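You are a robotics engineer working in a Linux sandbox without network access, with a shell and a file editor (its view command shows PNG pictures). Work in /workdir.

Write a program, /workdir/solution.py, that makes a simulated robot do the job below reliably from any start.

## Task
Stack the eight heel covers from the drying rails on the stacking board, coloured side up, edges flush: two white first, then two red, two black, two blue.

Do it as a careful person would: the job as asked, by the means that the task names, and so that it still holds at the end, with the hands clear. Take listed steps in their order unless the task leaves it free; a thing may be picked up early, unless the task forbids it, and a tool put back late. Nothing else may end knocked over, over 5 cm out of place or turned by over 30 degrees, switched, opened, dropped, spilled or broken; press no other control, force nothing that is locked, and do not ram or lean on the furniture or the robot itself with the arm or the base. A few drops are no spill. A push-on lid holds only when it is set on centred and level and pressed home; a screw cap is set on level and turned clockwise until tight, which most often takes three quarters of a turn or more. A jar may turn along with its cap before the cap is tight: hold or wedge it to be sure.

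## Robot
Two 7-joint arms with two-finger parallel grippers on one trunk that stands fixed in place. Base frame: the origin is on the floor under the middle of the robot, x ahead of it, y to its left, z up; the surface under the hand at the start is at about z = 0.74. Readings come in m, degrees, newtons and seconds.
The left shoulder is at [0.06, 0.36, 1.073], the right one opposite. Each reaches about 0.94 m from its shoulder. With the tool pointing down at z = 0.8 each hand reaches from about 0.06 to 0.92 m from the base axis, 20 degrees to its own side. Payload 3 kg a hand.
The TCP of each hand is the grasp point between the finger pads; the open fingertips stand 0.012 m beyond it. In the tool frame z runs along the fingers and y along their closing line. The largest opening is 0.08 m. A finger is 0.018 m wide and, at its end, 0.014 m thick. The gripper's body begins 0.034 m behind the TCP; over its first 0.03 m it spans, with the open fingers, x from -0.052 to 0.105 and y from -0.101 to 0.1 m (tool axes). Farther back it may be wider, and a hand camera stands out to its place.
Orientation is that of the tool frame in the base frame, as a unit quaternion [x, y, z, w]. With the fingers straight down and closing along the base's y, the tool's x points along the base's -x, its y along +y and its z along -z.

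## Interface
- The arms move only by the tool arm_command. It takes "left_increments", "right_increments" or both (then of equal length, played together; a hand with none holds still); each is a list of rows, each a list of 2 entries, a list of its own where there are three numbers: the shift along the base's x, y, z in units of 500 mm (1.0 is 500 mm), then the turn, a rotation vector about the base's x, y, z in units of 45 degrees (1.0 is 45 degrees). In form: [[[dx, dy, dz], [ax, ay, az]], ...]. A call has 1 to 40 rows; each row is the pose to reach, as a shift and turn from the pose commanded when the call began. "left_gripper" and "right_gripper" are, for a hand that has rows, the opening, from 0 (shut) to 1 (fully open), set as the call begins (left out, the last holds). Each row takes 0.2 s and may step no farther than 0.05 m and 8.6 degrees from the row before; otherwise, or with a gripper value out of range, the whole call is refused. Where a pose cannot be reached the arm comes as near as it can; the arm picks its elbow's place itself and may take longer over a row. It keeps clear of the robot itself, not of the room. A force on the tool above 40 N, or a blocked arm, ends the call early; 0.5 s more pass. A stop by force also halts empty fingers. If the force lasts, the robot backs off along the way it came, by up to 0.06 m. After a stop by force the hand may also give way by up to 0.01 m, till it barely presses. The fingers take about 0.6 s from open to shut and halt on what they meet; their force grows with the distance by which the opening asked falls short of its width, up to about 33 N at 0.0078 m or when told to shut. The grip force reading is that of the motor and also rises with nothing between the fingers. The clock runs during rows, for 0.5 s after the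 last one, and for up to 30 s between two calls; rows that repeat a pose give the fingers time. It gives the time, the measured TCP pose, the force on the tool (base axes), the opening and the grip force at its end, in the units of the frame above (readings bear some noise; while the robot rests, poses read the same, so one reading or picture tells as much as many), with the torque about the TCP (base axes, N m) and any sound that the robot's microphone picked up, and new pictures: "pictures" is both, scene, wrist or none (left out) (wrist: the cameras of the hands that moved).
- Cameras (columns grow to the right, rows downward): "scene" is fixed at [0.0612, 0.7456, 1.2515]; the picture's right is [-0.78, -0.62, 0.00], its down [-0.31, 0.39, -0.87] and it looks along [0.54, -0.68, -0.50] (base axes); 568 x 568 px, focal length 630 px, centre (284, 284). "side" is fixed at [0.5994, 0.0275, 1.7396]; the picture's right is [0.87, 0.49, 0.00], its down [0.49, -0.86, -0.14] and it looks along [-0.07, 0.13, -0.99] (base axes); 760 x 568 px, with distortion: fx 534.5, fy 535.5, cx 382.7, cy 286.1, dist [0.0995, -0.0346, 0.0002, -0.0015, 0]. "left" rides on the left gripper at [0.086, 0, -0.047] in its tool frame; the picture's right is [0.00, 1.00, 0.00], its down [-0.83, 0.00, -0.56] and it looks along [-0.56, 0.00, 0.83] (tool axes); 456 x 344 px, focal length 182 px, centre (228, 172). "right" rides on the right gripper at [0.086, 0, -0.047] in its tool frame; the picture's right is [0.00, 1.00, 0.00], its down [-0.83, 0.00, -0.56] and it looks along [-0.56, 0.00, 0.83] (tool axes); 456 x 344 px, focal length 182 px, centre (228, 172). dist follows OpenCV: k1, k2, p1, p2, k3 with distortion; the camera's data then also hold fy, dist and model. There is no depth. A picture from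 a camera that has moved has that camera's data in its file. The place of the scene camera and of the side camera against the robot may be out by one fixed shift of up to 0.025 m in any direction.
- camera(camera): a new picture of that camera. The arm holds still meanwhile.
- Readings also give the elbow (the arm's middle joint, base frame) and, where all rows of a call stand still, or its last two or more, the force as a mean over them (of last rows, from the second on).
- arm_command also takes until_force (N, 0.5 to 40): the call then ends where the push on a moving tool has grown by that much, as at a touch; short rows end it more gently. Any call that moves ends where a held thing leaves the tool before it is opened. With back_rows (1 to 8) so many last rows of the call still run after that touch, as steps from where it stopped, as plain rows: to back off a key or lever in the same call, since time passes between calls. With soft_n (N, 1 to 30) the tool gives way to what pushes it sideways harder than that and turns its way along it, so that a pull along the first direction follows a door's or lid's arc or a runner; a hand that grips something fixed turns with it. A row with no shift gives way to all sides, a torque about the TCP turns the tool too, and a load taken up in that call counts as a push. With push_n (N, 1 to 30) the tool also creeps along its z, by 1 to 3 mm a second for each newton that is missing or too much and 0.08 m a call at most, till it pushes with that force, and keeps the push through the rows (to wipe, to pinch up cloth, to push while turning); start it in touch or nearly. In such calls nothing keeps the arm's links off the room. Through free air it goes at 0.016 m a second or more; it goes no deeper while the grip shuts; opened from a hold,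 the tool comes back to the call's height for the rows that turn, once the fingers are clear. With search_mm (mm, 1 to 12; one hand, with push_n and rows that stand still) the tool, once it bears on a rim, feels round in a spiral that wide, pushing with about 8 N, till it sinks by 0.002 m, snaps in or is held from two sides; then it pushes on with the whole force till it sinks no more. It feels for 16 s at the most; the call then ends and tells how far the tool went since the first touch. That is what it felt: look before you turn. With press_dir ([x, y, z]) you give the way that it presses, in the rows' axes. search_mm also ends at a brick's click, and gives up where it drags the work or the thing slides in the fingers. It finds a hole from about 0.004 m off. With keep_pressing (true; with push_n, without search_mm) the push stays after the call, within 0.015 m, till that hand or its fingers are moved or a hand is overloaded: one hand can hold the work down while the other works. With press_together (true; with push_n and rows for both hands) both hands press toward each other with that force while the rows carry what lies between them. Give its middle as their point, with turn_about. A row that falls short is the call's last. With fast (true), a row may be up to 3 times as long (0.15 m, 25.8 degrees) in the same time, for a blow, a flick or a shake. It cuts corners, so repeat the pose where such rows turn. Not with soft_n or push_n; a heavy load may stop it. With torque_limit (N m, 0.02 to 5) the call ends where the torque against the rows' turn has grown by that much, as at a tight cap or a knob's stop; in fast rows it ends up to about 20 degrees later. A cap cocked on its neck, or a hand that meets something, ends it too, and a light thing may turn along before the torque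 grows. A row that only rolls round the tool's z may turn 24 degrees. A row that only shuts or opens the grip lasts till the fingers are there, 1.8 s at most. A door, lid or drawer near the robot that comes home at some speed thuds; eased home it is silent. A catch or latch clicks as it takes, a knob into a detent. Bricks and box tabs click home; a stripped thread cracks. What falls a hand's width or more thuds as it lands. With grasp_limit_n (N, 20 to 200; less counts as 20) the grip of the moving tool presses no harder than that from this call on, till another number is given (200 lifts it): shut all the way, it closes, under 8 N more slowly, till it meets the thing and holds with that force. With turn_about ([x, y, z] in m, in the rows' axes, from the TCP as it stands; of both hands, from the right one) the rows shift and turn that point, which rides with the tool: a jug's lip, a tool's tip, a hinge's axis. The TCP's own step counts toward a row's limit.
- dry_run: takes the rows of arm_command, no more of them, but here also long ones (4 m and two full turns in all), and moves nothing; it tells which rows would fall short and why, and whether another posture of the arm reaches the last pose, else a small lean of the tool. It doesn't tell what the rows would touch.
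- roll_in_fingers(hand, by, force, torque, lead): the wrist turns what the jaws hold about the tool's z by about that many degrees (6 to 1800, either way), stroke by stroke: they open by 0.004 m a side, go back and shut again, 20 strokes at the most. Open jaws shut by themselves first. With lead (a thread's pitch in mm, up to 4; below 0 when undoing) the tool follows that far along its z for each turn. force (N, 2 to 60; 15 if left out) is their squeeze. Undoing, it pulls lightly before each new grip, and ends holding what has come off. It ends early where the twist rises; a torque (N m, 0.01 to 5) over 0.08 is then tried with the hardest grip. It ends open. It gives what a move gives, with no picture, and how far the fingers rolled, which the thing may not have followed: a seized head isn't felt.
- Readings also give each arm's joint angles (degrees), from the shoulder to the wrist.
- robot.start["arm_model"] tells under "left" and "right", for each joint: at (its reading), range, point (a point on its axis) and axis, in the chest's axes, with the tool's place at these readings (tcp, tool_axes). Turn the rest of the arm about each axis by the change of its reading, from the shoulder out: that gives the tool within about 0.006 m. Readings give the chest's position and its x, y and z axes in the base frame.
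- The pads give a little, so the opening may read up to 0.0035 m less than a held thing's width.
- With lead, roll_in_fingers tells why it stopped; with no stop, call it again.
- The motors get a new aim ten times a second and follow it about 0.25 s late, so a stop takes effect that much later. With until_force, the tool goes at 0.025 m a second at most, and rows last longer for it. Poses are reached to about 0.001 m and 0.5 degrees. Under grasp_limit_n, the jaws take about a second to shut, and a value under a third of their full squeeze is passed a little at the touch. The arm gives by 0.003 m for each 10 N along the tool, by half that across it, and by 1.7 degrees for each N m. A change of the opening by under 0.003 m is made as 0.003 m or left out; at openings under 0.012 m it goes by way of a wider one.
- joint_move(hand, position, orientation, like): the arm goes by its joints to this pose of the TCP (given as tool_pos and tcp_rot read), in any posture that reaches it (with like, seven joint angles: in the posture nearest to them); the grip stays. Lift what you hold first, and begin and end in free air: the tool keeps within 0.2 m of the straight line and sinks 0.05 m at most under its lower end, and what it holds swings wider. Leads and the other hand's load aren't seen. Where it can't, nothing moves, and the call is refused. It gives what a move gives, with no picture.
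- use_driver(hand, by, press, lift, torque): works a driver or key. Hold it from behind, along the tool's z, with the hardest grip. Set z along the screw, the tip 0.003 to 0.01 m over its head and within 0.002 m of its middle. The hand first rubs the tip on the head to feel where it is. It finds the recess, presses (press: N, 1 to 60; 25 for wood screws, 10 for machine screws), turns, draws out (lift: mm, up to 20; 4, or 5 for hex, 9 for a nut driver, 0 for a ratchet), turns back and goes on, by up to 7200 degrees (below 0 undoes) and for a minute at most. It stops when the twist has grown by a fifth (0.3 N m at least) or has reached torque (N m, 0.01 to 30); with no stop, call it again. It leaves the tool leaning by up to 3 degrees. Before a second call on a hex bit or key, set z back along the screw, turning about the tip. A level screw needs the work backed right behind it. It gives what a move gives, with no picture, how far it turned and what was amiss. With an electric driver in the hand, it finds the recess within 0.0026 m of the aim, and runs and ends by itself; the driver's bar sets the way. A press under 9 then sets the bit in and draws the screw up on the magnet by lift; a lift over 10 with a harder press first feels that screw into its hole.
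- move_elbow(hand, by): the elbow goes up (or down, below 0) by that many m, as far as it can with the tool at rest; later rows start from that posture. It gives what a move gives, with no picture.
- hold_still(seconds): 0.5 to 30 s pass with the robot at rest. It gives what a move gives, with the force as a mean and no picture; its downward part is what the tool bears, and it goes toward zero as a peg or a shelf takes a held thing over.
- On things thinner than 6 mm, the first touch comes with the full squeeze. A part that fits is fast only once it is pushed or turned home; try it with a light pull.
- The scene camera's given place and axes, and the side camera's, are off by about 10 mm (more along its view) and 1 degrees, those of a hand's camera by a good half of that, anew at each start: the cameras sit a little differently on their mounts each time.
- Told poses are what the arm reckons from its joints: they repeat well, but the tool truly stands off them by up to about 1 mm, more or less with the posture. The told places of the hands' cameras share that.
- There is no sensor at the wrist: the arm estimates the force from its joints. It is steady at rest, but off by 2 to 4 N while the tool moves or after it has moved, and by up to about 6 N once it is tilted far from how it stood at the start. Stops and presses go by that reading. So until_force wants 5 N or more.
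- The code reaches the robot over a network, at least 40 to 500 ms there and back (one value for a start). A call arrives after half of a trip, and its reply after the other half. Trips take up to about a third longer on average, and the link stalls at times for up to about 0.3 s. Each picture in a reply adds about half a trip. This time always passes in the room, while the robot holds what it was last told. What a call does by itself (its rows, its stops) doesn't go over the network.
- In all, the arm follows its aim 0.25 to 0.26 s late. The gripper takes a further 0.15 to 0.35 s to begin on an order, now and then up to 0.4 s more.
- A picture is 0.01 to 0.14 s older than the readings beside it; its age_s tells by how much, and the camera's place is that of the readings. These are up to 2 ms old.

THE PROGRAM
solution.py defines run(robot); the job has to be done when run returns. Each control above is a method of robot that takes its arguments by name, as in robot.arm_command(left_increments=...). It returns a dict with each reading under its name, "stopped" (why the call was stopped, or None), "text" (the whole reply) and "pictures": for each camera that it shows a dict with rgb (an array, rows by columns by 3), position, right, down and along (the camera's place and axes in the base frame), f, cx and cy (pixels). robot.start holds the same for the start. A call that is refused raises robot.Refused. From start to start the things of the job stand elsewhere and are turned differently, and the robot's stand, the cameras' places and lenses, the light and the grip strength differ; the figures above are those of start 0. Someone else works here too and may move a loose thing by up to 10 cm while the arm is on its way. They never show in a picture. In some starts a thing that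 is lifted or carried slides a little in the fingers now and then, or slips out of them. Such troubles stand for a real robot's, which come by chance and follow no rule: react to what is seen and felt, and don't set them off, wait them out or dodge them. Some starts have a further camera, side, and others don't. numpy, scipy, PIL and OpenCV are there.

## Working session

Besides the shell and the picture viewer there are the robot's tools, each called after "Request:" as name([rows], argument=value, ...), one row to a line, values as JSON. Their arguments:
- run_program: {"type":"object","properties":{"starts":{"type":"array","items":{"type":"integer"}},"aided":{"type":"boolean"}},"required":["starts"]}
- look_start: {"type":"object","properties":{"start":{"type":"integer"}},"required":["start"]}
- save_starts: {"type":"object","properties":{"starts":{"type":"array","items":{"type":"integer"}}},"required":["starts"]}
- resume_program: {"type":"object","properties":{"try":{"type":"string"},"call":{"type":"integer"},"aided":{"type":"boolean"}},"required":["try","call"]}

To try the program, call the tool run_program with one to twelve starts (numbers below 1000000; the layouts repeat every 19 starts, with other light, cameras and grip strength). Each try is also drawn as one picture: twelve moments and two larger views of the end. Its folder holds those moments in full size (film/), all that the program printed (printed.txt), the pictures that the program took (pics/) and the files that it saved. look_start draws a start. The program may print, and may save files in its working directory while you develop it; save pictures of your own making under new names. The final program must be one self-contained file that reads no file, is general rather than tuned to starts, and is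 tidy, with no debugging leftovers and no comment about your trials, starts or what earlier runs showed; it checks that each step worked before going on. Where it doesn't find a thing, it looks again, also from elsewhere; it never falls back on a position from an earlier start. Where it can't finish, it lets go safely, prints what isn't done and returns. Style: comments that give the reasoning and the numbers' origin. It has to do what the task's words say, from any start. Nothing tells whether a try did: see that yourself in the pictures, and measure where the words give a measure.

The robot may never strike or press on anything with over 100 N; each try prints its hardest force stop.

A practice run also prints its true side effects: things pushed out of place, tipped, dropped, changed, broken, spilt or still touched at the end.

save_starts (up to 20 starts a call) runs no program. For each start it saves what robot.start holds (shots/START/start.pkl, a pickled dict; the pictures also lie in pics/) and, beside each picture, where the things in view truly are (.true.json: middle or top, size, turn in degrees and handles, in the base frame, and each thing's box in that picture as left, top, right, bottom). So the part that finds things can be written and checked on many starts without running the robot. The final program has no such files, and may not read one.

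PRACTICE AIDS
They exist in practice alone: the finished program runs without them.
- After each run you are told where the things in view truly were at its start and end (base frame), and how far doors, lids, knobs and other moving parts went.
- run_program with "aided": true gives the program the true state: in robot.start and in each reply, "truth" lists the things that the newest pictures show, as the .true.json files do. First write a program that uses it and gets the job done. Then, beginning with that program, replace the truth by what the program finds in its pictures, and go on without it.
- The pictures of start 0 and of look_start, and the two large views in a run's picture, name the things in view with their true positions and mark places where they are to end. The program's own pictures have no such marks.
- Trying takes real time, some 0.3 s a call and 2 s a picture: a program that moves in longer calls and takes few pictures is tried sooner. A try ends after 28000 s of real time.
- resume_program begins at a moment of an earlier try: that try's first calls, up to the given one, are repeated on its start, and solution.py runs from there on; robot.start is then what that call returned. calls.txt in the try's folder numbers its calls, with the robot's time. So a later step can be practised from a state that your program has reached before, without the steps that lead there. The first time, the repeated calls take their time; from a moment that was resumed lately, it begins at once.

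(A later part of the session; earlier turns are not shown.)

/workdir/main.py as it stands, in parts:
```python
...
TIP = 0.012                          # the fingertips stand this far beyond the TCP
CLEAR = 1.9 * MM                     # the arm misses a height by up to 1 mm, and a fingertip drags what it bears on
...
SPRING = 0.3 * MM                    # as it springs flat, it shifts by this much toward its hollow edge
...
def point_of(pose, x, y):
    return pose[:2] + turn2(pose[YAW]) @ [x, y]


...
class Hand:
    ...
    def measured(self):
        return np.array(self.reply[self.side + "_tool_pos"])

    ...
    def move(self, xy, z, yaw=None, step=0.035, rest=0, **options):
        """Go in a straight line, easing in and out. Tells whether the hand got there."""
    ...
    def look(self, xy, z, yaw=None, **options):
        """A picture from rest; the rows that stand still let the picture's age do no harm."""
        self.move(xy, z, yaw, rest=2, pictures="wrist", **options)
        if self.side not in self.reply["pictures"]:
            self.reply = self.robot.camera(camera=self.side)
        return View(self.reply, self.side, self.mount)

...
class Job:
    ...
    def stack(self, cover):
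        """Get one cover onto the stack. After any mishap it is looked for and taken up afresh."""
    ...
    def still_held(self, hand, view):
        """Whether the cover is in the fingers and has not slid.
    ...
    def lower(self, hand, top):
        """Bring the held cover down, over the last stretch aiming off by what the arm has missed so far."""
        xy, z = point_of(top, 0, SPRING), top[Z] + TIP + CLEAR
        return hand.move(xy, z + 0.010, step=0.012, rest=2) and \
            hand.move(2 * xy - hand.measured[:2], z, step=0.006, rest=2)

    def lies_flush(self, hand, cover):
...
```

Request:
run_program(starts=[312,307], aided=true)

```text
start 312: the program ran to its end; ended at 668 s after 163 calls; force stops 1, the hardest at 40 N; side effects: none; picture: runs/020_start312/film.png
truly, at the start (base frame, m): heel cover middle [0.545, 0.294, 0.77], its own corners [[0.514, 0.317, 0.771], [0.488, 0.271, 0.77], [0.602, 0.271, 0.77], [0.576, 0.317, 0.771]], 100% lying open; heel cover middle [0.545, -0.158, 0.77], its own corners [[0.514, -0.135, 0.771], [0.488, -0.181, 0.77], [0.602, -0.181, 0.77], [0.576, -0.135, 0.771]], 100% lying open; heel cover middle [0.545, 0.372, 0.77], its own corners [[0.514, 0.395, 0.771], [0.488, 0.349, 0.77], [0.602, 0.349, 0.77], [0.576, 0.395, 0.771]], 100% lying open; heel cover middle [0.545, -0.314, 0.77], its own corners [[0.514, -0.291, 0.771], [0.488, -0.337, 0.77], [0.602, -0.337, 0.77], [0.576, -0.291, 0.771]], 100% lying open; heel cover middle [0.545, 0.138, 0.77], its own corners [[0.514, 0.161, 0.771], [0.488, 0.115, 0.77], [0.602, 0.115, 0.77], [0.576, 0.161, 0.771]], 100% lying open; heel cover middle [0.545, -0.236, 0.77], its own corners [[0.514, -0.213, 0.771], [0.488, -0.259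, 0.77], [0.602, -0.259, 0.77], [0.576, -0.213, 0.771]], 100% lying open; heel cover middle [0.545, 0.216, 0.77], its own corners [[0.514, 0.239, 0.771], [0.488, 0.193, 0.77], [0.602, 0.193, 0.77], [0.576, 0.239, 0.771]], 100% lying open; heel cover middle [0.545, -0.392, 0.77], its own corners [[0.514, -0.369, 0.771], [0.488, -0.415, 0.77], [0.602, -0.415, 0.77], [0.576, -0.369, 0.771]], 100% lying open; stacking board middle [0.429, -0.007, 0.747], turned -38.0 degrees
truly, at the end (base frame, m): heel cover middle [0.431, -0.007, 0.757], its own corners [[0.394, -0.018, 0.757], [0.413, -0.067, 0.757], [0.484, 0.023, 0.757], [0.432, 0.031, 0.757]], 100% lying open; heel cover middle [0.43, -0.007, 0.756], its own corners [[0.393, -0.017, 0.756], [0.411, -0.066, 0.756], [0.483, 0.023, 0.756], [0.431, 0.031, 0.756]], 100% lying open; heel cover middle [0.503, 0.261, 0.763], its own corners [[0.468, 0.277, 0.757], [0.456, 0.227, 0.746], [0.562, 0.251, 0.771], [0.526, 0.29, 0.772]], 100% lying open; heel cover middle [0.545, -0.314, 0.77], its own corners [[0.514, -0.291, 0.771], [0.488, -0.337, 0.77], [0.602, -0.337, 0.77], [0.576, -0.291, 0.771]], 100% lying open; heel cover middle [0.545, 0.138, 0.77], its own corners [[0.514, 0.161, 0.771], [0.488, 0.115, 0.77], [0.602, 0.115, 0.77], [0.576, 0.161, 0.771]], 100% lying open; heel cover middle [0.545, -0.236, 0.77], its own corners [[0.514, -0.213, 0.771], [0.488, -0.259, 0.77], [0.602, -0.259, 0.77], [0.576, -0.213, 0.771]], 100% lying open; heel cover middle [0.547, 0.217, 0.77], its own corners [[0.516, 0.239, 0.771], [0.489, 0.194, 0.77], [0.604, 0.193, 0.769], [0.578, 0.239, 0.771]], 100% lying open; heel cover middle [0.545, -0.392, 0.77], its own corners [[0.514, -0.369, 0.771], [0.488, -0.415, 0.77], [0.602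, -0.415, 0.77], [0.576, -0.369, 0.771]], 100% lying open; stacking board middle [0.43, -0.007, 0.747], turned -38.0 degrees; silver trim plate middle [0.365, 0.74, 0.744], turned -112.0 degrees; white block heel middle [0.3, 0.81, 0.762], turned -98.0 degrees
Not done (the fingers find no room beside a cover). Still to be stacked: red, red, black, black, blue, blue.

start 307: the program ran to its end; ended at 1386 s after 419 calls; force stops 0; side effects: none; picture: runs/020_start307/film.png
truly, at the start (base frame, m): heel cover middle [0.595, 0.295, 0.77], its own corners [[0.564, 0.317, 0.771], [0.538, 0.272, 0.77], [0.652, 0.272, 0.77], [0.626, 0.317, 0.771]], 100% lying open; heel cover middle [0.595, -0.157, 0.77], its own corners [[0.564, -0.135, 0.771], [0.538, -0.18, 0.77], [0.652, -0.18, 0.77], [0.626, -0.135, 0.771]], 100% lying open; heel cover middle [0.595, 0.373, 0.77], its own corners [[0.564, 0.395, 0.771], [0.538, 0.35, 0.77], [0.652, 0.35, 0.77], [0.626, 0.395, 0.771]], 100% lying open; heel cover middle [0.595, -0.313, 0.77], its own corners [[0.564, -0.291, 0.771], [0.538, -0.336, 0.77], [0.652, -0.336, 0.77], [0.626, -0.291, 0.771]], 100% lying open; heel cover middle [0.595, 0.139, 0.77], its own corners [[0.564, 0.161, 0.771], [0.538, 0.116, 0.77], [0.652, 0.116, 0.77], [0.626, 0.161, 0.771]], 100% lying open; heel cover middle [0.595, -0.235, 0.77], its own corners [[0.564, -0.213, 0.771], [0.538, -0.258, 0.77], [0.652, -0.258, 0.77], [0.626, -0.213, 0.771]], 100% lying open; heel cover middle [0.595, 0.217, 0.77], its own corners [[0.564, 0.239, 0.771], [0.538, 0.194, 0.77], [0.652, 0.194, 0.77], [0.626, 0.239, 0.771]], 100% lying open; heel cover middle [0.595, -0.391, 0.77], its own corners [[0.564, -0.369, 0.771], [0.538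, -0.414, 0.77], [0.652, -0.414, 0.77], [0.626, -0.369, 0.771]], 100% lying open; stacking board middle [0.652, 0.006, 0.747], turned -60.0 degrees
truly, at the end (base frame, m): heel cover middle [0.654, 0.004, 0.757], its own corners [[0.616, 0.008, 0.756], [0.616, -0.044, 0.757], [0.715, 0.013, 0.757], [0.67, 0.039, 0.757]], 100% lying open; heel cover middle [0.654, 0.003, 0.756], its own corners [[0.616, 0.007, 0.756], [0.616, -0.046, 0.756], [0.715, 0.012, 0.756], [0.669, 0.038, 0.756]], 100% lying open; heel cover middle [0.653, 0.003, 0.758], its own corners [[0.615, 0.008, 0.757], [0.614, -0.045, 0.757], [0.715, 0.01, 0.757], [0.67, 0.038, 0.758]], 100% lying open; heel cover middle [0.653, 0.003, 0.759], its own corners [[0.615, 0.007, 0.758], [0.615, -0.046, 0.758], [0.714, 0.013, 0.759], [0.668, 0.038, 0.759]], 100% lying open; heel cover middle [0.65, 0.0, 0.761], its own corners [[0.612, 0.004, 0.761], [0.612, -0.049, 0.76], [0.711, 0.009, 0.76], [0.666, 0.035, 0.761]], 100% lying open; heel cover middle [0.653, 0.004, 0.76], its own corners [[0.615, 0.008, 0.76], [0.615, -0.044, 0.76], [0.714, 0.013, 0.76], [0.668, 0.039, 0.76]], 100% lying open; heel cover middle [0.654, 0.002, 0.762], its own corners [[0.616, 0.008, 0.762], [0.614, -0.045, 0.762], [0.715, 0.009, 0.761], [0.671, 0.037, 0.762]], 100% lying open; heel cover middle [0.595, -0.391, 0.77], its own corners [[0.564, -0.369, 0.771], [0.538, -0.414, 0.77], [0.652, -0.414, 0.77], [0.626, -0.369, 0.771]], 100% lying open; stacking board middle [0.652, 0.006, 0.747], turned -60.0 degrees
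Not done (a blue cover could not be stacked). Still to be stacked: blue, blue.
```

```bash
cd /workdir && for r in 312 307; do echo == $r; grep -E "INJECT|TRUE|look_for|aim_anew|pick ->" runs/020_start$r/notes.txt | cut -c1-110 | head -70; done
```

```text
== 312
[31] pick -> True
[33]   INJECT ('slide', (6, 0, 0))
[39]   TRUE False (6.7 -0.4 -0.8)
[45] pick -> True
[53] pick -> True
[60]   TRUE True (0.3 -0.3 -0.8)
[66] pick -> True
[68]   INJECT ('slide', (0, -6, 0))
[74]   TRUE False (1.3 0.4 -0.8) (1.6 -4.5 -0.6)
[76] > look_for left white(422.9 -3.2 51.8 757.6 0.0 0.0 0.0)
[107] pick -> False
[109] > look_for left white(545.1 304.0 -0.1 771.5 0.0 0.0 0.0)
[128]   TRUE True (1.2 2.1 -0.3) (1.4 1.1 0.1)
[133] pick -> True
[135]   INJECT ('slide', (0, 5, 0))
[141]   TRUE False (1.2 2.1 -0.3) (1.4 1.1 0.1) (1.4 6.8 -0.8)
[147] pick -> True
[152] > look_for left red(545.3 382.0 -0.1 771.4 0.0 0.0 0.0)
== 307
[31] pick -> True
[33]   INJECT ('slide', (6, 0, 0))
[39]   TRUE False (6.1 -1.0 -0.3)
[45] pick -> True
[53] pick -> True
[60]   TRUE True (1.0 -0.3 -0.5)
[66] pick -> True
[68]   INJECT ('slide', (0, -6, 0))
[74]   TRUE False (0.5 -0.1 -0.2) (-0.6 -6.4 -0.4)
[76] > look_for left white(648.5 11.5 30.3 758.2 0.0 0.0 0.0)
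[93] pick -> True
[102] pick -> True
[110]   TRUE True (0.5 -0.1 -0.2) (1.0 0.7 -0.2)
[115] pick -> True
[117]   INJECT ('slide', (0, 5, 0))
[123]   TRUE False (0.5 -0.1 -0.2) (1.0 0.7 -0.2) (-0.1 4.8 -0.2)
[137] pick -> False
[139] > look_for left red(595.0 382.3 -0.1 772.1 0.0 0.0 0.0)
[152]   TRUE True (0.3 -0.3 0.1) (1.0 0.7 -0.2) (0.1 3.3 0.1)
[158] pick -> True
[160]   INJECT ('slide', (0, 0, 5))
[166]   TRUE False (1.5 -0.6 -0.1) (0.6 2.0 0.1) (0.2 0.6 4.8)
[168] > look_for right red(647.4 12.4 30.2 758.5 0.0 0.0 0.0)
[205] pick -> False
[211] pick -> True
[218]   TRUE True (1.7 -0.7 -0.3) (0.9 -1.7 -1.8) (-0.0 -1.1 0.1)
[223] pick -> True
[230]   TRUE True (0.9 -1.7 -1.8) (-0.0 -1.1 0.1) (0.5 -0.3 0.1)
[236] pick -> True
[238]   INJECT ('slide', (-5, -3, 0))
[243]   TRUE True (-0.5 0.2 0.1) (-0.0 1.1 0.1) (-4.6 -1.8 -0.5)
[247] pick -> True
[251] > aim_anew left
[258] pick -> True
[260]   INJECT ('slide', (4, 2, -4))
[266]   TRUE False (-0.7 2.1 2.5) (-5.2 -0.9 1.9) (4.7 3.3 -4.1)
[271] pick -> True
[280] pick -> True
[289]   TRUE False (-0.7 2.1 2.5) (-5.2 -0.9 1.9) (0.9 0.1 -0.2)
[297] pick -> False
[299] > look_for left blue(594.5 236.0 1.8 771.8 0.0 0.0 0.0)
[314]   TRUE False (-0.6 2.3 2.2) (-5.0 -0.1 2.3) (0.4 4.0 0.3)
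[319] pick -> True
[328] pick -> True
[337]   TRUE False (-0.6 2.3 2.2) (-5.0 -0.1 2.3) (0.6 1.2 -0.3)
[342] pick -> True
[352] pick -> True
[361]   TRUE False (-0.6 2.3 2.2) (-5.0 -0.1 2.3) (-0.4 0.8 0.6)
[374] pick -> False
[376] > look_for left blue(591.7 255.7 2.7 772.2 0.0 0.0 0.0)
[391]   TRUE False (-0.4 2.7 2.5) (-5.0 -0.1 2.3) (-0.4 1.5 -0.0)
[404] pick -> False
[406] > look_for left blue(591.7 255.7 2.7 772.2 0.0 0.0 0.0)
```

```bash
cd /workdir && python - <<'E'
s=open('main.py').read()
def rep(a,b):
    global s
    assert s.count(a)==1,a
    s=s.replace(a,b)
rep('''        """Bring the held cover down, over the last stretch aiming off by what the arm has missed so far."""
        xy, z = point_of(top, 0, SPRING), top[Z] + TIP + CLEAR
        return hand.move(xy, z + 0.010, step=0.012, rest=2) and \\
            hand.move(2 * xy - hand.measured[:2], z, step=0.006, rest=2)
''','''        """Bring the held cover down onto the stack. Tells whether all went well.

        A slide is far easier to mend while the cover is still held, so there is a last look just short of the
        stack. From there the hand aims off by what it has missed so far.
        """
        xy, z = point_of(top, 0, SPRING), top[Z] + TIP + CLEAR
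        return self.still_held(hand, hand.look(xy, z + 0.010, step=0.012)) and \\
            hand.move(2 * xy - hand.measured[:2], z, step=0.006, rest=2)
''')
open('main.py','w').write(s)
E
cat main.py tail.py > solution.py && python -c "import solution"
```

```text
(no output)
```

Request:
run_program(starts=[401,402,403,404,405,406,407,408])

```text
start 401: the program ran to its end; ended at 471 s after 157 calls; force stops 0; side effects: none; picture: runs/021_start401/film.png
truly, at the start (base frame, m): heel cover middle [0.645, 0.295, 0.77], its own corners [[0.614, 0.317, 0.771], [0.588, 0.272, 0.77], [0.702, 0.272, 0.77], [0.676, 0.317, 0.771]], 100% lying open; heel cover middle [0.645, -0.157, 0.77], its own corners [[0.614, -0.135, 0.771], [0.588, -0.18, 0.77], [0.702, -0.18, 0.77], [0.676, -0.135, 0.771]], 100% lying open; heel cover middle [0.645, 0.373, 0.77], its own corners [[0.614, 0.395, 0.771], [0.588, 0.35, 0.77], [0.702, 0.35, 0.77], [0.676, 0.395, 0.771]], 100% lying open; heel cover middle [0.645, -0.313, 0.77], its own corners [[0.614, -0.291, 0.771], [0.588, -0.336, 0.77], [0.702, -0.336, 0.77], [0.676, -0.291, 0.771]], 100% lying open; heel cover middle [0.645, 0.139, 0.77], its own corners [[0.614, 0.161, 0.771], [0.588, 0.116, 0.77], [0.702, 0.116, 0.77], [0.676, 0.161, 0.771]], 100% lying open; heel cover middle [0.645, -0.235, 0.77], its own corners [[0.614, -0.213, 0.771], [0.588, -0.258, 0.77], [0.702, -0.258, 0.77], [0.676, -0.213, 0.771]], 100% lying open; heel cover middle [0.645, 0.217, 0.77], its own corners [[0.614, 0.239, 0.771], [0.588, 0.194, 0.77], [0.702, 0.194, 0.77], [0.676, 0.239, 0.771]], 100% lying open; heel cover middle [0.645, -0.391, 0.77], its own corners [[0.614, -0.369, 0.771], [0.588, -0.414,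 0.77], [0.702, -0.414, 0.77], [0.676, -0.369, 0.771]], 100% lying open; stacking board middle [0.588, -0.005, 0.747], turned -102.0 degrees
truly, at the end (base frame, m): heel cover middle [0.589, -0.009, 0.757], its own corners [[0.564, 0.019, 0.756], [0.528, -0.02, 0.757], [0.641, -0.044, 0.756], [0.624, 0.006, 0.757]], 100% lying open; heel cover middle [0.589, -0.009, 0.756], its own corners [[0.564, 0.02, 0.756], [0.529, -0.019, 0.756], [0.641, -0.043, 0.756], [0.624, 0.007, 0.756]], 100% lying open; heel cover middle [0.588, -0.009, 0.758], its own corners [[0.563, 0.019, 0.757], [0.527, -0.019, 0.757], [0.639, -0.044, 0.757], [0.623, 0.006, 0.757]], 100% lying open; heel cover middle [0.589, -0.008, 0.759], its own corners [[0.564, 0.021, 0.758], [0.528, -0.018, 0.758], [0.64, -0.043, 0.758], [0.624, 0.007, 0.758]], 100% lying open; heel cover middle [0.588, -0.009, 0.761], its own corners [[0.563, 0.019, 0.761], [0.528, -0.02, 0.761], [0.64, -0.044, 0.761], [0.623, 0.006, 0.761]], 100% lying open; heel cover middle [0.589, -0.009, 0.76], its own corners [[0.563, 0.02, 0.759], [0.528, -0.019, 0.759], [0.64, -0.044, 0.76], [0.624, 0.006, 0.76]], 100% lying open; heel cover middle [0.588, -0.009, 0.762], its own corners [[0.563, 0.02, 0.762], [0.527, -0.019, 0.762], [0.639, -0.043, 0.762], [0.623, 0.007, 0.762]], 100% lying open; heel cover middle [0.588, -0.007, 0.763], its own corners [[0.563, 0.021, 0.763], [0.528, -0.018, 0.763], [0.64, -0.042, 0.763], [0.623, 0.008, 0.763]], 100% lying open; stacking board middle [0.588, -0.005, 0.747], turned -102.0 degrees
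All eight covers are stacked.

start 402: the program ran to its end; ended at 544 s after 167 calls; force stops 0; side effects: none; picture: runs/021_start402/film.png
truly, at the start (base frame, m): heel cover middle [0.595, 0.294, 0.77], its own corners [[0.564, 0.317, 0.771], [0.538, 0.271, 0.77], [0.652, 0.271, 0.77], [0.626, 0.317, 0.771]], 100% lying open; heel cover middle [0.595, -0.158, 0.77], its own corners [[0.564, -0.135, 0.771], [0.538, -0.181, 0.77], [0.652, -0.181, 0.77], [0.626, -0.135, 0.771]], 100% lying open; heel cover middle [0.595, 0.372, 0.77], its own corners [[0.564, 0.395, 0.771], [0.538, 0.349, 0.77], [0.652, 0.349, 0.77], [0.626, 0.395, 0.771]], 100% lying open; heel cover middle [0.595, -0.314, 0.77], its own corners [[0.564, -0.291, 0.771], [0.538, -0.337, 0.77], [0.652, -0.337, 0.77], [0.626, -0.291, 0.771]], 100% lying open; heel cover middle [0.595, 0.138, 0.77], its own corners [[0.564, 0.161, 0.771], [0.538, 0.115, 0.77], [0.652, 0.115, 0.77], [0.626, 0.161, 0.771]], 100% lying open; heel cover middle [0.595, -0.236, 0.77], its own corners [[0.564, -0.213, 0.771], [0.538, -0.259, 0.77], [0.652, -0.259, 0.77], [0.626, -0.213, 0.771]], 100% lying open; heel cover middle [0.595, 0.216, 0.77], its own corners [[0.564, 0.239, 0.771], [0.538, 0.193, 0.77], [0.652, 0.193, 0.77], [0.626, 0.239, 0.771]], 100% lying open; heel cover middle [0.595, -0.392, 0.77], its own corners [[0.564, -0.369, 0.771], [0.538, -0.415, 0.77], [0.652, -0.415, 0.77], [0.626, -0.369, 0.771]], 100% lying open; stacking board middle [0.652, 0.006, 0.747], turned -60.0 degrees
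truly, at the end (base frame, m): heel cover middle [0.593, 0.284, 0.77], its own corners [[0.561, 0.304, 0.771], [0.537, 0.258, 0.77], [0.652, 0.263, 0.77], [0.623, 0.308, 0.771]], 100% lying open; heel cover middle [0.595, -0.158, 0.77], its own corners [[0.564, -0.135, 0.771], [0.538, -0.181, 0.77], [0.652, -0.181, 0.77], [0.626, -0.135, 0.771]], 100% lying open; heel cover middle [0.595, 0.372, 0.77], its own corners [[0.564, 0.395, 0.771], [0.538, 0.349, 0.77], [0.652, 0.349, 0.77], [0.626, 0.395, 0.771]], 100% lying open; heel cover middle [0.595, -0.314, 0.77], its own corners [[0.564, -0.291, 0.771], [0.538, -0.337, 0.77], [0.652, -0.337, 0.77], [0.626, -0.291, 0.771]], 100% lying open; heel cover middle [0.595, 0.138, 0.77], its own corners [[0.564, 0.161, 0.771], [0.538, 0.115, 0.77], [0.652, 0.115, 0.77], [0.626, 0.161, 0.771]], 100% lying open; heel cover middle [0.595, -0.236, 0.77], its own corners [[0.564, -0.213, 0.771], [0.538, -0.259, 0.77], [0.652, -0.259, 0.77], [0.626, -0.213, 0.771]], 100% lying open; heel cover middle [0.595, 0.216, 0.77], its own corners [[0.564, 0.239, 0.771], [0.538, 0.193, 0.77], [0.652, 0.193, 0.77], [0.626, 0.239, 0.771]], 100% lying open; heel cover middle [0.595, -0.392, 0.77], its own corners [[0.564, -0.369, 0.771], [0.538, -0.415, 0.77], [0.652, -0.415, 0.77], [0.626, -0.369, 0.771]], 100% lying open; stacking board middle [0.652, 0.006, 0.747], turned -60.0 degrees; silver trim plate middle [0.415, 0.74, 0.744], turned -112.0 degrees; white block heel middle [0.35, 0.81, 0.762], turned -98.0 degrees; white block heel middle [0.265, 0.81, 0.762], turned -65.0 degrees
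Not done (a white cover could not be stacked). Still to be stacked: white, white, red, red, black, black, blue, blue.

start 403: the program ran to its end; ended at 560 s after 199 calls; force stops 0; side effects: none; picture: runs/021_start403/film.png
truly, at the start (base frame, m): heel cover middle [0.545, 0.394, 0.77], its own corners [[0.514, 0.417, 0.771], [0.488, 0.371, 0.77], [0.602, 0.371, 0.77], [0.576, 0.417, 0.771]], 100% lying open; heel cover middle [0.545, -0.058, 0.77], its own corners [[0.514, -0.035, 0.771], [0.488, -0.081, 0.77], [0.602, -0.081, 0.77], [0.576, -0.035, 0.771]], 100% lying open; heel cover middle [0.545, 0.472, 0.77], its own corners [[0.514, 0.495, 0.771], [0.488, 0.449, 0.77], [0.602, 0.449, 0.77], [0.576, 0.495, 0.771]], 100% lying open; heel cover middle [0.545, -0.214, 0.77], its own corners [[0.514, -0.191, 0.771], [0.488, -0.237, 0.77], [0.602, -0.237, 0.77], [0.576, -0.191, 0.771]], 100% lying open; heel cover middle [0.545, 0.238, 0.77], its own corners [[0.514, 0.261, 0.771], [0.488, 0.215, 0.77], [0.602, 0.215, 0.77], [0.576, 0.261, 0.771]], 100% lying open; heel cover middle [0.545, -0.136, 0.77], its own corners [[0.514, -0.113, 0.771], [0.488, -0.159, 0.77], [0.602, -0.159, 0.77], [0.576, -0.113, 0.771]], 100% lying open; heel cover middle [0.545, 0.316, 0.77], its own corners [[0.514, 0.339, 0.771], [0.488, 0.293, 0.77], [0.602, 0.293, 0.77], [0.576, 0.339, 0.771]], 100% lying open; heel cover middle [0.545, -0.292, 0.77], its own corners [[0.514, -0.269, 0.771], [0.488, -0.315, 0.77], [0.602, -0.315, 0.77], [0.576, -0.269, 0.771]], 100% lying open; stacking board middle [0.595, 0.106, 0.747], turned 130.0 degrees
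truly, at the end (base frame, m): heel cover middle [0.595, 0.107, 0.757], its own corners [[0.633, 0.109, 0.757], [0.625, 0.161, 0.756], [0.536, 0.089, 0.756], [0.585, 0.07, 0.757]], 100% lying open; heel cover middle [0.595, 0.108, 0.756], its own corners [[0.633, 0.11, 0.756], [0.624, 0.162, 0.756], [0.536, 0.089, 0.756], [0.585, 0.071, 0.756]], 100% lying open; heel cover middle [0.595, 0.108, 0.758], its own corners [[0.633, 0.11, 0.758], [0.625, 0.162, 0.757], [0.537, 0.089, 0.757], [0.586, 0.071, 0.758]], 100% lying open; heel cover middle [0.594, 0.108, 0.759], its own corners [[0.632, 0.111, 0.759], [0.623, 0.163, 0.758], [0.535, 0.089, 0.758], [0.584, 0.071, 0.759]], 100% lying open; heel cover middle [0.595, 0.108, 0.761], its own corners [[0.633, 0.11, 0.761], [0.625, 0.162, 0.76], [0.536, 0.089, 0.761], [0.586, 0.071, 0.761]], 100% lying open; heel cover middle [0.594, 0.108, 0.76], its own corners [[0.633, 0.11, 0.76], [0.624, 0.162, 0.759], [0.536, 0.089, 0.759], [0.585, 0.071, 0.76]], 100% lying open; heel cover middle [0.595, 0.108, 0.762], its own corners [[0.633, 0.11, 0.762], [0.624, 0.162, 0.761], [0.536, 0.089, 0.762], [0.585, 0.071, 0.762]], 100% lying open; heel cover middle [0.594, 0.108, 0.763], its own corners [[0.633, 0.11, 0.763], [0.624, 0.162, 0.763], [0.536, 0.09, 0.763], [0.585, 0.071, 0.763]], 100% lying open; stacking board middle [0.595, 0.106, 0.747], turned 130.0 degrees
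All eight covers are stacked.

start 404: the program ran to its end; ended at 370 s after 126 calls; force stops 0; side effects: none; picture: runs/021_start404/film.png
truly, at the start (base frame, m): heel cover middle [0.595, 0.295, 0.77], its own corners [[0.564, 0.317, 0.771], [0.538, 0.272, 0.77], [0.652, 0.272, 0.77], [0.626, 0.317, 0.771]], 100% lying open; heel cover middle [0.595, -0.157, 0.77], its own corners [[0.564, -0.135, 0.771], [0.538, -0.18, 0.77], [0.652, -0.18, 0.77], [0.626, -0.135, 0.771]], 100% lying open; heel cover middle [0.595, 0.373, 0.77], its own corners [[0.564, 0.395, 0.771], [0.538, 0.35, 0.77], [0.652, 0.35, 0.77], [0.626, 0.395, 0.771]], 100% lying open; heel cover middle [0.595, -0.313, 0.77], its own corners [[0.564, -0.291, 0.771], [0.538, -0.336, 0.77], [0.652, -0.336, 0.77], [0.626, -0.291, 0.771]], 100% lying open; heel cover middle [0.595, 0.139, 0.77], its own corners [[0.564, 0.161, 0.771], [0.538, 0.116, 0.77], [0.652, 0.116, 0.77], [0.626, 0.161, 0.771]], 100% lying open; heel cover middle [0.595, -0.235, 0.77], its own corners [[0.564, -0.213, 0.771], [0.538, -0.258, 0.77], [0.652, -0.258, 0.77], [0.626, -0.213, 0.771]], 100% lying open; heel cover middle [0.595, 0.217, 0.77], its own corners [[0.564, 0.239, 0.771], [0.538, 0.194, 0.77], [0.652, 0.194, 0.77], [0.626, 0.239, 0.771]], 100% lying open; heel cover middle [0.595, -0.391, 0.77], its own corners [[0.564, -0.369, 0.771], [0.538, -0.414, 0.77], [0.652, -0.414, 0.77], [0.626, -0.369, 0.771]], 100% lying open; stacking board middle [0.55, -0.025, 0.747], turned -66.0 degrees
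truly, at the end (base frame, m): heel cover middle [0.551, -0.027, 0.757], its own corners [[0.514, -0.019, 0.757], [0.508, -0.071, 0.756], [0.613, -0.024, 0.756], [0.57, 0.006, 0.756]], 100% lying open; heel cover middle [0.55, -0.027, 0.756], its own corners [[0.513, -0.019, 0.756], [0.507, -0.071, 0.756], [0.612, -0.025, 0.756], [0.57, 0.006, 0.756]], 100% lying open; heel cover middle [0.552, -0.027, 0.758], its own corners [[0.515, -0.019, 0.757], [0.509, -0.071, 0.757], [0.614, -0.025, 0.757], [0.571, 0.006, 0.757]], 100% lying open; heel cover middle [0.551, -0.027, 0.759], its own corners [[0.514, -0.019, 0.758], [0.508, -0.071, 0.758], [0.613, -0.025, 0.758], [0.571, 0.006, 0.758]], 100% lying open; heel cover middle [0.552, -0.027, 0.761], its own corners [[0.515, -0.019, 0.761], [0.509, -0.071, 0.76], [0.614, -0.025, 0.76], [0.571, 0.006, 0.761]], 100% lying open; heel cover middle [0.551, -0.027, 0.76], its own corners [[0.514, -0.018, 0.759], [0.508, -0.07, 0.759], [0.613, -0.025, 0.759], [0.571, 0.006, 0.759]], 100% lying open; heel cover middle [0.551, -0.028, 0.762], its own corners [[0.514, -0.019, 0.762], [0.508, -0.072, 0.761], [0.613, -0.025, 0.762], [0.57, 0.006, 0.762]], 100% lying open; heel cover middle [0.552, -0.027, 0.763], its own corners [[0.514, -0.019, 0.763], [0.509, -0.071, 0.763], [0.613, -0.024, 0.763], [0.571, 0.007, 0.763]], 100% lying open; stacking board middle [0.55, -0.025, 0.747], turned -66.0 degrees
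All eight covers are stacked.

start 405: the program ran to its end; ended at 761 s after 272 calls; force stops 0; side effects: none; picture: runs/021_start405/film.png
truly, at the start (base frame, m): heel cover middle [0.645, 0.394, 0.77], its own corners [[0.614, 0.417, 0.771], [0.588, 0.371, 0.77], [0.702, 0.371, 0.77], [0.676, 0.417, 0.771]], 100% lying open; heel cover middle [0.645, -0.058, 0.77], its own corners [[0.614, -0.035, 0.771], [0.588, -0.081, 0.77], [0.702, -0.081, 0.77], [0.676, -0.035, 0.771]], 100% lying open; heel cover middle [0.645, 0.472, 0.77], its own corners [[0.614, 0.495, 0.771], [0.588, 0.449, 0.77], [0.702, 0.449, 0.77], [0.676, 0.495, 0.771]], 100% lying open; heel cover middle [0.645, -0.214, 0.77], its own corners [[0.614, -0.191, 0.771], [0.588, -0.237, 0.77], [0.702, -0.237, 0.77], [0.676, -0.191, 0.771]], 100% lying open; heel cover middle [0.645, 0.238, 0.77], its own corners [[0.614, 0.261, 0.771], [0.588, 0.215, 0.77], [0.702, 0.215, 0.77], [0.676, 0.261, 0.771]], 100% lying open; heel cover middle [0.645, -0.136, 0.77], its own corners [[0.614, -0.113, 0.771], [0.588, -0.159, 0.77], [0.702, -0.159, 0.77], [0.676, -0.113, 0.771]], 100% lying open; heel cover middle [0.645, 0.316, 0.77], its own corners [[0.614, 0.339, 0.771], [0.588, 0.293, 0.77], [0.702, 0.293, 0.77], [0.676, 0.339, 0.771]], 100% lying open; heel cover middle [0.645, -0.292, 0.77], its own corners [[0.614, -0.269, 0.771], [0.588, -0.315, 0.77], [0.702, -0.315, 0.77], [0.676, -0.269, 0.771]], 100% lying open; stacking board middle [0.675, 0.062, 0.747], turned 78.0 degrees
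truly, at the end (base frame, m): heel cover middle [0.676, 0.065, 0.757], its own corners [[0.701, 0.036, 0.757], [0.737, 0.075, 0.756], [0.624, 0.099, 0.756], [0.641, 0.049, 0.757]], 100% lying open; heel cover middle [0.674, 0.065, 0.756], its own corners [[0.7, 0.037, 0.756], [0.735, 0.076, 0.756], [0.623, 0.098, 0.756], [0.64, 0.049, 0.756]], 100% lying open; heel cover middle [0.675, 0.066, 0.758], its own corners [[0.701, 0.038, 0.758], [0.736, 0.077, 0.757], [0.624, 0.1, 0.757], [0.64, 0.05, 0.758]], 100% lying open; heel cover middle [0.675, 0.065, 0.759], its own corners [[0.701, 0.037, 0.759], [0.735, 0.077, 0.758], [0.623, 0.099, 0.758], [0.64, 0.049, 0.759]], 100% lying open; heel cover middle [0.674, 0.066, 0.761], its own corners [[0.7, 0.039, 0.761], [0.735, 0.078, 0.76], [0.622, 0.1, 0.76], [0.639, 0.05, 0.761]], 100% lying open; heel cover middle [0.674, 0.066, 0.76], its own corners [[0.7, 0.038, 0.76], [0.735, 0.077, 0.759], [0.623, 0.1, 0.759], [0.639, 0.05, 0.76]], 100% lying open; heel cover middle [0.674, 0.067, 0.762], its own corners [[0.7, 0.039, 0.762], [0.735, 0.078, 0.762], [0.622, 0.1, 0.762], [0.639, 0.05, 0.762]], 100% lying open; heel cover middle [0.675, 0.065, 0.763], its own corners [[0.701, 0.037, 0.763], [0.736, 0.076, 0.763], [0.623, 0.099, 0.763], [0.64, 0.049, 0.763]], 100% lying open; stacking board middle [0.674, 0.062, 0.747], turned 78.0 degrees
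All eight covers are stacked.

start 406: the program ran to its end; ended at 595 s after 201 calls; force stops 0; side effects: none; picture: runs/021_start406/film.png
truly, at the start (base frame, m): heel cover middle [0.695, 0.294, 0.77], its own corners [[0.664, 0.317, 0.771], [0.638, 0.271, 0.77], [0.752, 0.271, 0.77], [0.726, 0.317, 0.771]], 100% lying open; heel cover middle [0.695, -0.158, 0.77], its own corners [[0.664, -0.135, 0.771], [0.638, -0.181, 0.77], [0.752, -0.181, 0.77], [0.726, -0.135, 0.771]], 100% lying open; heel cover middle [0.695, 0.372, 0.77], its own corners [[0.664, 0.395, 0.771], [0.638, 0.349, 0.77], [0.752, 0.349, 0.77], [0.726, 0.395, 0.771]], 100% lying open; heel cover middle [0.695, -0.314, 0.77], its own corners [[0.664, -0.291, 0.771], [0.638, -0.337, 0.77], [0.752, -0.337, 0.77], [0.726, -0.291, 0.771]], 100% lying open; heel cover middle [0.695, 0.138, 0.77], its own corners [[0.664, 0.161, 0.771], [0.638, 0.115, 0.77], [0.752, 0.115, 0.77], [0.726, 0.161, 0.771]], 100% lying open; heel cover middle [0.695, -0.236, 0.77], its own corners [[0.664, -0.213, 0.771], [0.638, -0.259, 0.77], [0.752, -0.259, 0.77], [0.726, -0.213, 0.771]], 100% lying open; heel cover middle [0.695, 0.216, 0.77], its own corners [[0.664, 0.239, 0.771], [0.638, 0.193, 0.77], [0.752, 0.193, 0.77], [0.726, 0.239, 0.771]], 100% lying open; heel cover middle [0.695, -0.392, 0.77], its own corners [[0.664, -0.369, 0.771], [0.638, -0.415, 0.77], [0.752, -0.415, 0.77], [0.726, -0.369, 0.771]], 100% lying open; stacking board middle [0.69, -0.042, 0.747], turned 88.0 degrees
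truly, at the end (base frame, m): heel cover middle [0.69, -0.039, 0.757], its own corners [[0.72, -0.063, 0.757], [0.748, -0.018, 0.757], [0.634, -0.014, 0.756], [0.658, -0.061, 0.757]], 100% lying open; heel cover middle [0.691, -0.038, 0.756], its own corners [[0.721, -0.061, 0.756], [0.748, -0.016, 0.756], [0.634, -0.014, 0.756], [0.659, -0.06, 0.756]], 100% lying open; heel cover middle [0.691, -0.038, 0.758], its own corners [[0.721, -0.061, 0.758], [0.749, -0.017, 0.757], [0.634, -0.013, 0.757], [0.659, -0.06, 0.758]], 100% lying open; heel cover middle [0.69, -0.039, 0.759], its own corners [[0.72, -0.062, 0.759], [0.748, -0.017, 0.759], [0.633, -0.014, 0.758], [0.658, -0.06, 0.759]], 100% lying open; heel cover middle [0.691, -0.039, 0.761], its own corners [[0.721, -0.062, 0.761], [0.748, -0.017, 0.761], [0.634, -0.014, 0.761], [0.659, -0.06, 0.761]], 100% lying open; heel cover middle [0.69, -0.038, 0.76], its own corners [[0.72, -0.061, 0.76], [0.748, -0.016, 0.76], [0.633, -0.014, 0.76], [0.658, -0.06, 0.76]], 100% lying open; heel cover middle [0.69, -0.039, 0.762], its own corners [[0.72, -0.062, 0.762], [0.748, -0.017, 0.762], [0.633, -0.015, 0.762], [0.658, -0.061, 0.762]], 100% lying open; heel cover middle [0.69, -0.038, 0.763], its own corners [[0.72, -0.061, 0.763], [0.748, -0.017, 0.763], [0.633, -0.014, 0.763], [0.658, -0.06, 0.763]], 100% lying open; stacking board middle [0.69, -0.042, 0.747], turned 88.0 degrees; silver trim plate middle [0.515, 0.74, 0.744], turned -112.0 degrees; white block heel middle [0.45, 0.81, 0.762], turned -98.0 degrees
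All eight covers are stacked.

start 407: the program ran to its end; ended at 326 s after 126 calls; force stops 0; side effects: none; picture: runs/021_start407/film.png
truly, at the start (base frame, m): heel cover middle [0.545, 0.294, 0.77], its own corners [[0.514, 0.317, 0.771], [0.488, 0.271, 0.77], [0.602, 0.271, 0.77], [0.576, 0.317, 0.771]], 100% lying open; heel cover middle [0.545, -0.158, 0.77], its own corners [[0.514, -0.135, 0.771], [0.488, -0.181, 0.77], [0.602, -0.181, 0.77], [0.576, -0.135, 0.771]], 100% lying open; heel cover middle [0.545, 0.372, 0.77], its own corners [[0.514, 0.395, 0.771], [0.488, 0.349, 0.77], [0.602, 0.349, 0.77], [0.576, 0.395, 0.771]], 100% lying open; heel cover middle [0.545, -0.314, 0.77], its own corners [[0.514, -0.291, 0.771], [0.488, -0.337, 0.77], [0.602, -0.337, 0.77], [0.576, -0.291, 0.771]], 100% lying open; heel cover middle [0.545, 0.138, 0.77], its own corners [[0.514, 0.161, 0.771], [0.488, 0.115, 0.77], [0.602, 0.115, 0.77], [0.576, 0.161, 0.771]], 100% lying open; heel cover middle [0.545, -0.236, 0.77], its own corners [[0.514, -0.213, 0.771], [0.488, -0.259, 0.77], [0.602, -0.259, 0.77], [0.576, -0.213, 0.771]], 100% lying open; heel cover middle [0.545, 0.216, 0.77], its own corners [[0.514, 0.239, 0.771], [0.488, 0.193, 0.77], [0.602, 0.193, 0.77], [0.576, 0.239, 0.771]], 100% lying open; heel cover middle [0.545, -0.392, 0.77], its own corners [[0.514, -0.369, 0.771], [0.488, -0.415, 0.77], [0.602, -0.415, 0.77], [0.576, -0.369, 0.771]], 100% lying open; stacking board middle [0.429, -0.007, 0.747], turned -38.0 degrees; silver trim plate middle [0.365, 0.74, 0.744], turned -112.0 degrees
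truly, at the end (base frame, m): heel cover middle [0.431, -0.007, 0.757], its own corners [[0.394, -0.017, 0.756], [0.413, -0.066, 0.756], [0.484, 0.024, 0.756], [0.432, 0.031, 0.756]], 100% lying open; heel cover middle [0.43, -0.009, 0.756], its own corners [[0.393, -0.019, 0.756], [0.413, -0.068, 0.756], [0.484, 0.022, 0.756], [0.432, 0.029, 0.756]], 100% lying open; heel cover middle [0.431, -0.008, 0.758], its own corners [[0.394, -0.018, 0.757], [0.414, -0.067, 0.757], [0.485, 0.023, 0.757], [0.433, 0.031, 0.757]], 100% lying open; heel cover middle [0.431, -0.007, 0.759], its own corners [[0.394, -0.017, 0.758], [0.413, -0.066, 0.758], [0.485, 0.023, 0.758], [0.433, 0.031, 0.758]], 100% lying open; heel cover middle [0.431, -0.007, 0.761], its own corners [[0.394, -0.017, 0.761], [0.413, -0.066, 0.761], [0.484, 0.024, 0.761], [0.432, 0.031, 0.761]], 100% lying open; heel cover middle [0.431, -0.009, 0.76], its own corners [[0.394, -0.019, 0.759], [0.414, -0.068, 0.759], [0.484, 0.022, 0.759], [0.432, 0.03, 0.76]], 100% lying open; heel cover middle [0.43, -0.008, 0.762], its own corners [[0.393, -0.019, 0.762], [0.412, -0.068, 0.762], [0.484, 0.022, 0.762], [0.432, 0.03, 0.762]], 100% lying open; heel cover middle [0.43, -0.008, 0.763], its own corners [[0.393, -0.018, 0.763], [0.412, -0.067, 0.763], [0.484, 0.023, 0.763], [0.432, 0.03, 0.763]], 100% lying open; stacking board middle [0.429, -0.007, 0.747], turned -38.0 degrees
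All eight covers are stacked.

start 408: the program ran to its end; ended at 610 s after 213 calls; force stops 0; side effects: none; picture: runs/021_start408/film.png
truly, at the start (base frame, m): heel cover middle [0.495, 0.294, 0.77], its own corners [[0.464, 0.317, 0.771], [0.438, 0.271, 0.77], [0.552, 0.271, 0.77], [0.526, 0.317, 0.771]], 100% lying open; heel cover middle [0.495, -0.158, 0.77], its own corners [[0.464, -0.135, 0.771], [0.438, -0.181, 0.77], [0.552, -0.181, 0.77], [0.526, -0.135, 0.771]], 100% lying open; heel cover middle [0.495, 0.372, 0.77], its own corners [[0.464, 0.395, 0.771], [0.438, 0.349, 0.77], [0.552, 0.349, 0.77], [0.526, 0.395, 0.771]], 100% lying open; heel cover middle [0.495, -0.314, 0.77], its own corners [[0.464, -0.291, 0.771], [0.438, -0.337, 0.77], [0.552, -0.337, 0.77], [0.526, -0.291, 0.771]], 100% lying open; heel cover middle [0.495, 0.138, 0.77], its own corners [[0.464, 0.161, 0.771], [0.438, 0.115, 0.77], [0.552, 0.115, 0.77], [0.526, 0.161, 0.771]], 100% lying open; heel cover middle [0.495, -0.236, 0.77], its own corners [[0.464, -0.213, 0.771], [0.438, -0.259, 0.77], [0.552, -0.259, 0.77], [0.526, -0.213, 0.771]], 100% lying open; heel cover middle [0.495, 0.216, 0.77], its own corners [[0.464, 0.239, 0.771], [0.438, 0.193, 0.77], [0.552, 0.193, 0.77], [0.526, 0.239, 0.771]], 100% lying open; heel cover middle [0.495, -0.392, 0.77], its own corners [[0.464, -0.369, 0.771], [0.438, -0.415, 0.77], [0.552, -0.415, 0.77], [0.526, -0.369, 0.771]], 100% lying open; stacking board middle [0.541, -0.029, 0.747], turned 96.0 degrees
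truly, at the end (base frame, m): heel cover middle [0.541, -0.025, 0.757], its own corners [[0.574, -0.045, 0.757], [0.596, 0.003, 0.756], [0.482, -0.008, 0.756], [0.513, -0.051, 0.757]], 100% lying open; heel cover middle [0.542, -0.026, 0.756], its own corners [[0.575, -0.045, 0.756], [0.596, 0.003, 0.756], [0.482, -0.009, 0.756], [0.513, -0.051, 0.756]], 100% lying open; heel cover middle [0.541, -0.026, 0.758], its own corners [[0.574, -0.045, 0.758], [0.596, 0.003, 0.757], [0.482, -0.008, 0.757], [0.512, -0.051, 0.758]], 100% lying open; heel cover middle [0.541, -0.026, 0.759], its own corners [[0.574, -0.045, 0.759], [0.596, 0.003, 0.758], [0.482, -0.009, 0.758], [0.513, -0.051, 0.759]], 100% lying open; heel cover middle [0.541, -0.026, 0.761], its own corners [[0.574, -0.045, 0.761], [0.595, 0.003, 0.761], [0.482, -0.008, 0.761], [0.512, -0.051, 0.761]], 100% lying open; heel cover middle [0.541, -0.025, 0.76], its own corners [[0.574, -0.044, 0.76], [0.595, 0.004, 0.76], [0.481, -0.008, 0.76], [0.512, -0.051, 0.76]], 100% lying open; heel cover middle [0.542, -0.025, 0.762], its own corners [[0.575, -0.045, 0.762], [0.597, 0.003, 0.762], [0.483, -0.008, 0.762], [0.513, -0.05, 0.762]], 100% lying open; heel cover middle [0.542, -0.026, 0.763], its own corners [[0.575, -0.046, 0.763], [0.596, 0.002, 0.763], [0.482, -0.009, 0.763], [0.513, -0.052, 0.763]], 100% lying open; stacking board middle [0.541, -0.029, 0.747], turned 96.0 degrees
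All eight covers are stacked.
```

```bash
cd /workdir && cut -c1-170 runs/021_start402/notes.txt | sed -n 1,60p; echo; for r in 401 403 404 405 406 407 408; do echo $r $(grep -E "> False|aim_anew|look_for" runs/021_start$r/notes.txt | cut -c1-30); done
```

```text
[3] contours -> [[blue (598.5 -154.1 0.9 774.6 -0.0 -2.2 1.7)] [wood (651.8 10.7 31.0 760.8 0.5 1.1 -0.8)] [blue (604.9 241.0 0.8 764.8 0.8 2.0 -0.4)] [black (606.8 156.2
[3] find_stack -> [wood (651.8 10.7 31.0 760.8 0.5 1.1 -0.8)]
[6] STOP stopped in row 17 (left hand): the force on the tool changed by as much as was asked; the commanded 
[11] calibrate -> [(-1.3 -7.0 11.4 -6.4 1.3 4.0) (648.2 11.7 30.1 755.4 0.0 0.0 0.0)]
[12]    fit tried wood (0.3 -0.2 0.0 0.0 0.0 -0.0 -0.0) 1.00 mm 0.4
[12] aim -> True
[14] contours -> [[blue (594.7 226.4 -0.2 770.1 -0.1 0.1 0.9)] [red (595.5 382.9 0.0 770.6 -0.5 0.3 0.8)] [black (594.6 147.5 -0.5 769.0 -0.2 0.0 0.7)]]
[16] contours -> [[wood (649.5 4.9 30.4 754.3 -0.2 -0.1 0.3)] [black (596.9 143.0 -0.5 768.1 -0.2 -0.0 0.9)] [white (597.5 -158.5 0.1 766.6 0.7 -1.8 2.2)] [blue (601.2 22
[16] find_stack -> [wood (649.5 4.9 30.4 754.3 -0.2 -0.1 0.3)]
[19] STOP stopped in row 17 (right hand): the force on the tool changed by as much as was asked; the commanded
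[24] calibrate -> [(3.5 -1.8 -1.7 -9.8 10.6 3.6) (649.4 10.8 30.3 755.4 0.0 0.0 0.0)]
[25]    fit tried wood (0.1 0.1 0.1 0.0 0.0 -0.0 -0.0) 1.00 mm 0.2
[25] aim -> True
[27] contours -> [[white (595.6 -148.2 -0.1 771.3 0.2 0.1 0.8)] [red (595.6 -304.5 -0.1 770.6 -0.0 0.0 0.7)] [blue (595.6 -383.0 -0.1 770.1 -0.2 -0.0 1.1)] [black (595.4 
[28] contours -> [[white (595.6 -148.1 -0.2 771.2 0.5 0.2 1.0)] [red (595.6 -304.5 -0.0 770.8 0.1 -0.6 1.3)] [blue (595.5 -382.5 -0.2 770.9 -0.2 -0.9 1.7)] [black (595.4 
[29] contours -> [[white (595.8 -147.8 0.1 771.1 0.3 -0.1 1.2)] [blue (595.5 -382.5 0.1 770.9 -0.1 -0.8 1.7)] [red (595.6 -304.2 0.1 771.5 -0.0 -0.3 2.2)] [black (595.9 -
[30] contours -> [[white (595.6 -148.0 -0.3 770.9 0.6 0.3 0.9)] [red (595.4 -304.5 0.1 770.9 0.4 -0.6 1.8)] [blue (595.5 -382.8 -0.1 770.5 -0.0 -0.7 1.7)] [black (595.3 -
[31] contours -> [[white (596.0 -148.2 -0.2 771.5 -0.3 -0.0 1.1)] [wood (648.7 10.7 30.4 757.5 -0.1 0.4 -0.0)] [red (595.9 -304.9 -0.2 770.3 -0.1 -0.5 1.3)] [black (596.4
[32] contours -> [[white (596.5 -148.3 0.2 770.1 0.4 -0.4 1.6)] [wood (646.0 10.2 30.0 760.4 -0.5 0.4 0.2)] [red (596.0 -304.8 -0.1 770.3 -0.1 -0.8 1.6)] [black (596.7 -2
[33] contours -> [[white (595.8 -148.2 -0.2 771.3 -0.3 0.3 0.9)] [wood (648.6 10.7 30.4 757.3 -0.1 0.7 -0.2)] [red (595.7 -305.1 -0.2 770.2 -0.2 -0.4 1.2)] [black (596.3 
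[34] contours -> [[white (595.7 -148.2 -0.3 771.4 0.3 -0.1 1.2)] [red (595.5 -304.6 0.1 771.1 -0.2 0.6 0.7)] [blue (595.6 -382.7 -0.3 772.1 -0.8 1.0 1.2)] [black (595.7 -
[35] contours -> [[white (596.0 -147.9 -0.4 770.9 0.6 0.7 0.9)] [red (596.1 -304.3 0.2 770.4 0.1 0.0 1.6)] [blue (595.5 -382.6 0.2 771.0 -0.0 0.3 1.3)] [black (604.7 -219
[36] contours -> [[white (595.8 -148.2 -0.4 771.5 0.5 0.0 1.1)] [red (595.6 -304.4 0.1 770.8 -0.1 -0.1 1.0)] [blue (595.6 -382.6 -0.3 772.4 -0.6 1.1 1.4)] [black (595.7 -
[38] contours -> [[blue (595.0 226.6 -0.4 771.5 -0.4 -0.2 1.6)] [red (595.5 382.2 0.3 772.4 -1.3 2.3 -0.1)] [black (594.4 145.7 0.8 764.8 1.6 -2.8 0.2)]]
[39] contours -> [[blue (594.9 225.7 -0.3 770.8 -0.4 -0.5 1.8)] [red (594.2 381.2 0.2 772.6 -0.8 0.1 0.6)] [black (618.3 132.2 -1.4 741.2 1.1 -4.9 1.7)]]
[40] contours -> [[blue (594.6 226.5 -0.3 770.6 -0.1 -0.1 1.3)] [red (595.3 382.3 0.2 772.1 -1.3 2.1 0.2)] [black (593.2 145.0 2.2 763.0 3.6 -3.5 0.6)]]
[41] contours -> [[white (596.1 304.4 -0.7 771.4 0.5 1.4 0.5)] [blue (595.5 226.5 -0.2 771.2 -0.3 1.4 0.5)] [wood (647.4 12.0 30.0 756.2 -0.1 -0.6 0.4)]]
[43]    fit tried white (-1.2 -0.0 0.5 -0.0 0.2 -0.3 0.3) 1.00 mm 1.4
[43] locate -> True
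[43] > stack white(594.8 304.5 -0.2 771.4 0.2 -0.3 1.8)
[44]    fit tried white (-0.0 -0.1 -0.0 -0.2 0.1 -0.3 0.1) 1.00 mm 0.2
[44] locate -> True
[47]    fit still_held white (-0.6 0.4 -0.3 -0.2 -0.5 -1.5 0.3) 0.51 mm 1.0
[47]    fit still_held white (-2.3 3.1 0.7 -1.2 -3.6 -4.9 -2.3) 0.25 mm 4.5
[47] still_held -> True
[47] pick -> True
[48]    fit still_held white (-1.1 1.0 -0.7 1.1 0.1 -1.0 -0.2) 0.49 mm 2.4
[48]    fit still_held white (-2.8 3.8 0.6 -0.4 -3.7 -4.7 -1.6) 0.25 mm 5.2
[48] still_held -> False
[48] > put_back left
[53]    fit tried white (-0.1 -1.9 -0.2 0.1 0.2 -0.3 0.3) 1.00 mm 2.1
[53] locate -> True
[56]    fit still_held white (-0.8 0.1 -0.2 -0.4 -0.6 -1.5 0.5) 0.54 mm 0.9
[56]    fit still_held white (-2.3 2.2 0.4 -2.3 -4.0 -6.0 -2.1) 0.30 mm 3.5
[56] still_held -> True
[56] pick -> True
[57]    fit still_held white (-1.2 0.8 -0.5 0.3 0.2 -0.4 -0.2) 0.51 mm 2.0
[57]    fit still_held white (-2.8 3.6 0.8 -1.1 -3.3 -4.3 -1.9) 0.27 mm 5.3
[57] still_held -> False
[57] > put_back left
[62]    fit tried white (-0.2 -1.0 0.2 -0.1 0.2 -0.4 0.3) 1.00 mm 1.2
[62] locate -> True
[65]    fit still_held white (-1.2 0.3 -0.3 -0.5 -0.5 -1.0 0.5) 0.53 mm 1.5
[65]    fit still_held white (-2.6 2.3 0.3 -2.6 -4.0 -5.9 -1.9) 0.31 mm 3.7
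[65] still_held -> True
[65] pick -> True
[66]    fit still_held white (-0.9 1.0 -0.4 0.4 0.3 -0.5 0.0) 0.50 mm 1.7
[66]    fit still_held white (-2.3 3.4 0.6 -1.2 -2.6 -5.0 -2.4) 0.26 mm 4.7
[66] still_held -> False
[66] > put_back left

401 [127] lies_flush -> False [137] still_held -> False [140] pick -> False [142] locate -> False [142] > look_for right blue(64
403 [183] still_held -> False
404
405 [126] still_held -> False [138] still_held -> False [150] still_held -> False [162] still_held -> False [197] > aim_anew left [216] still_held -> False [219] pick -> False [237] > aim_anew left
406 [124] still_held -> False
407
408 [124] still_held -> False [136] still_held -> False
```

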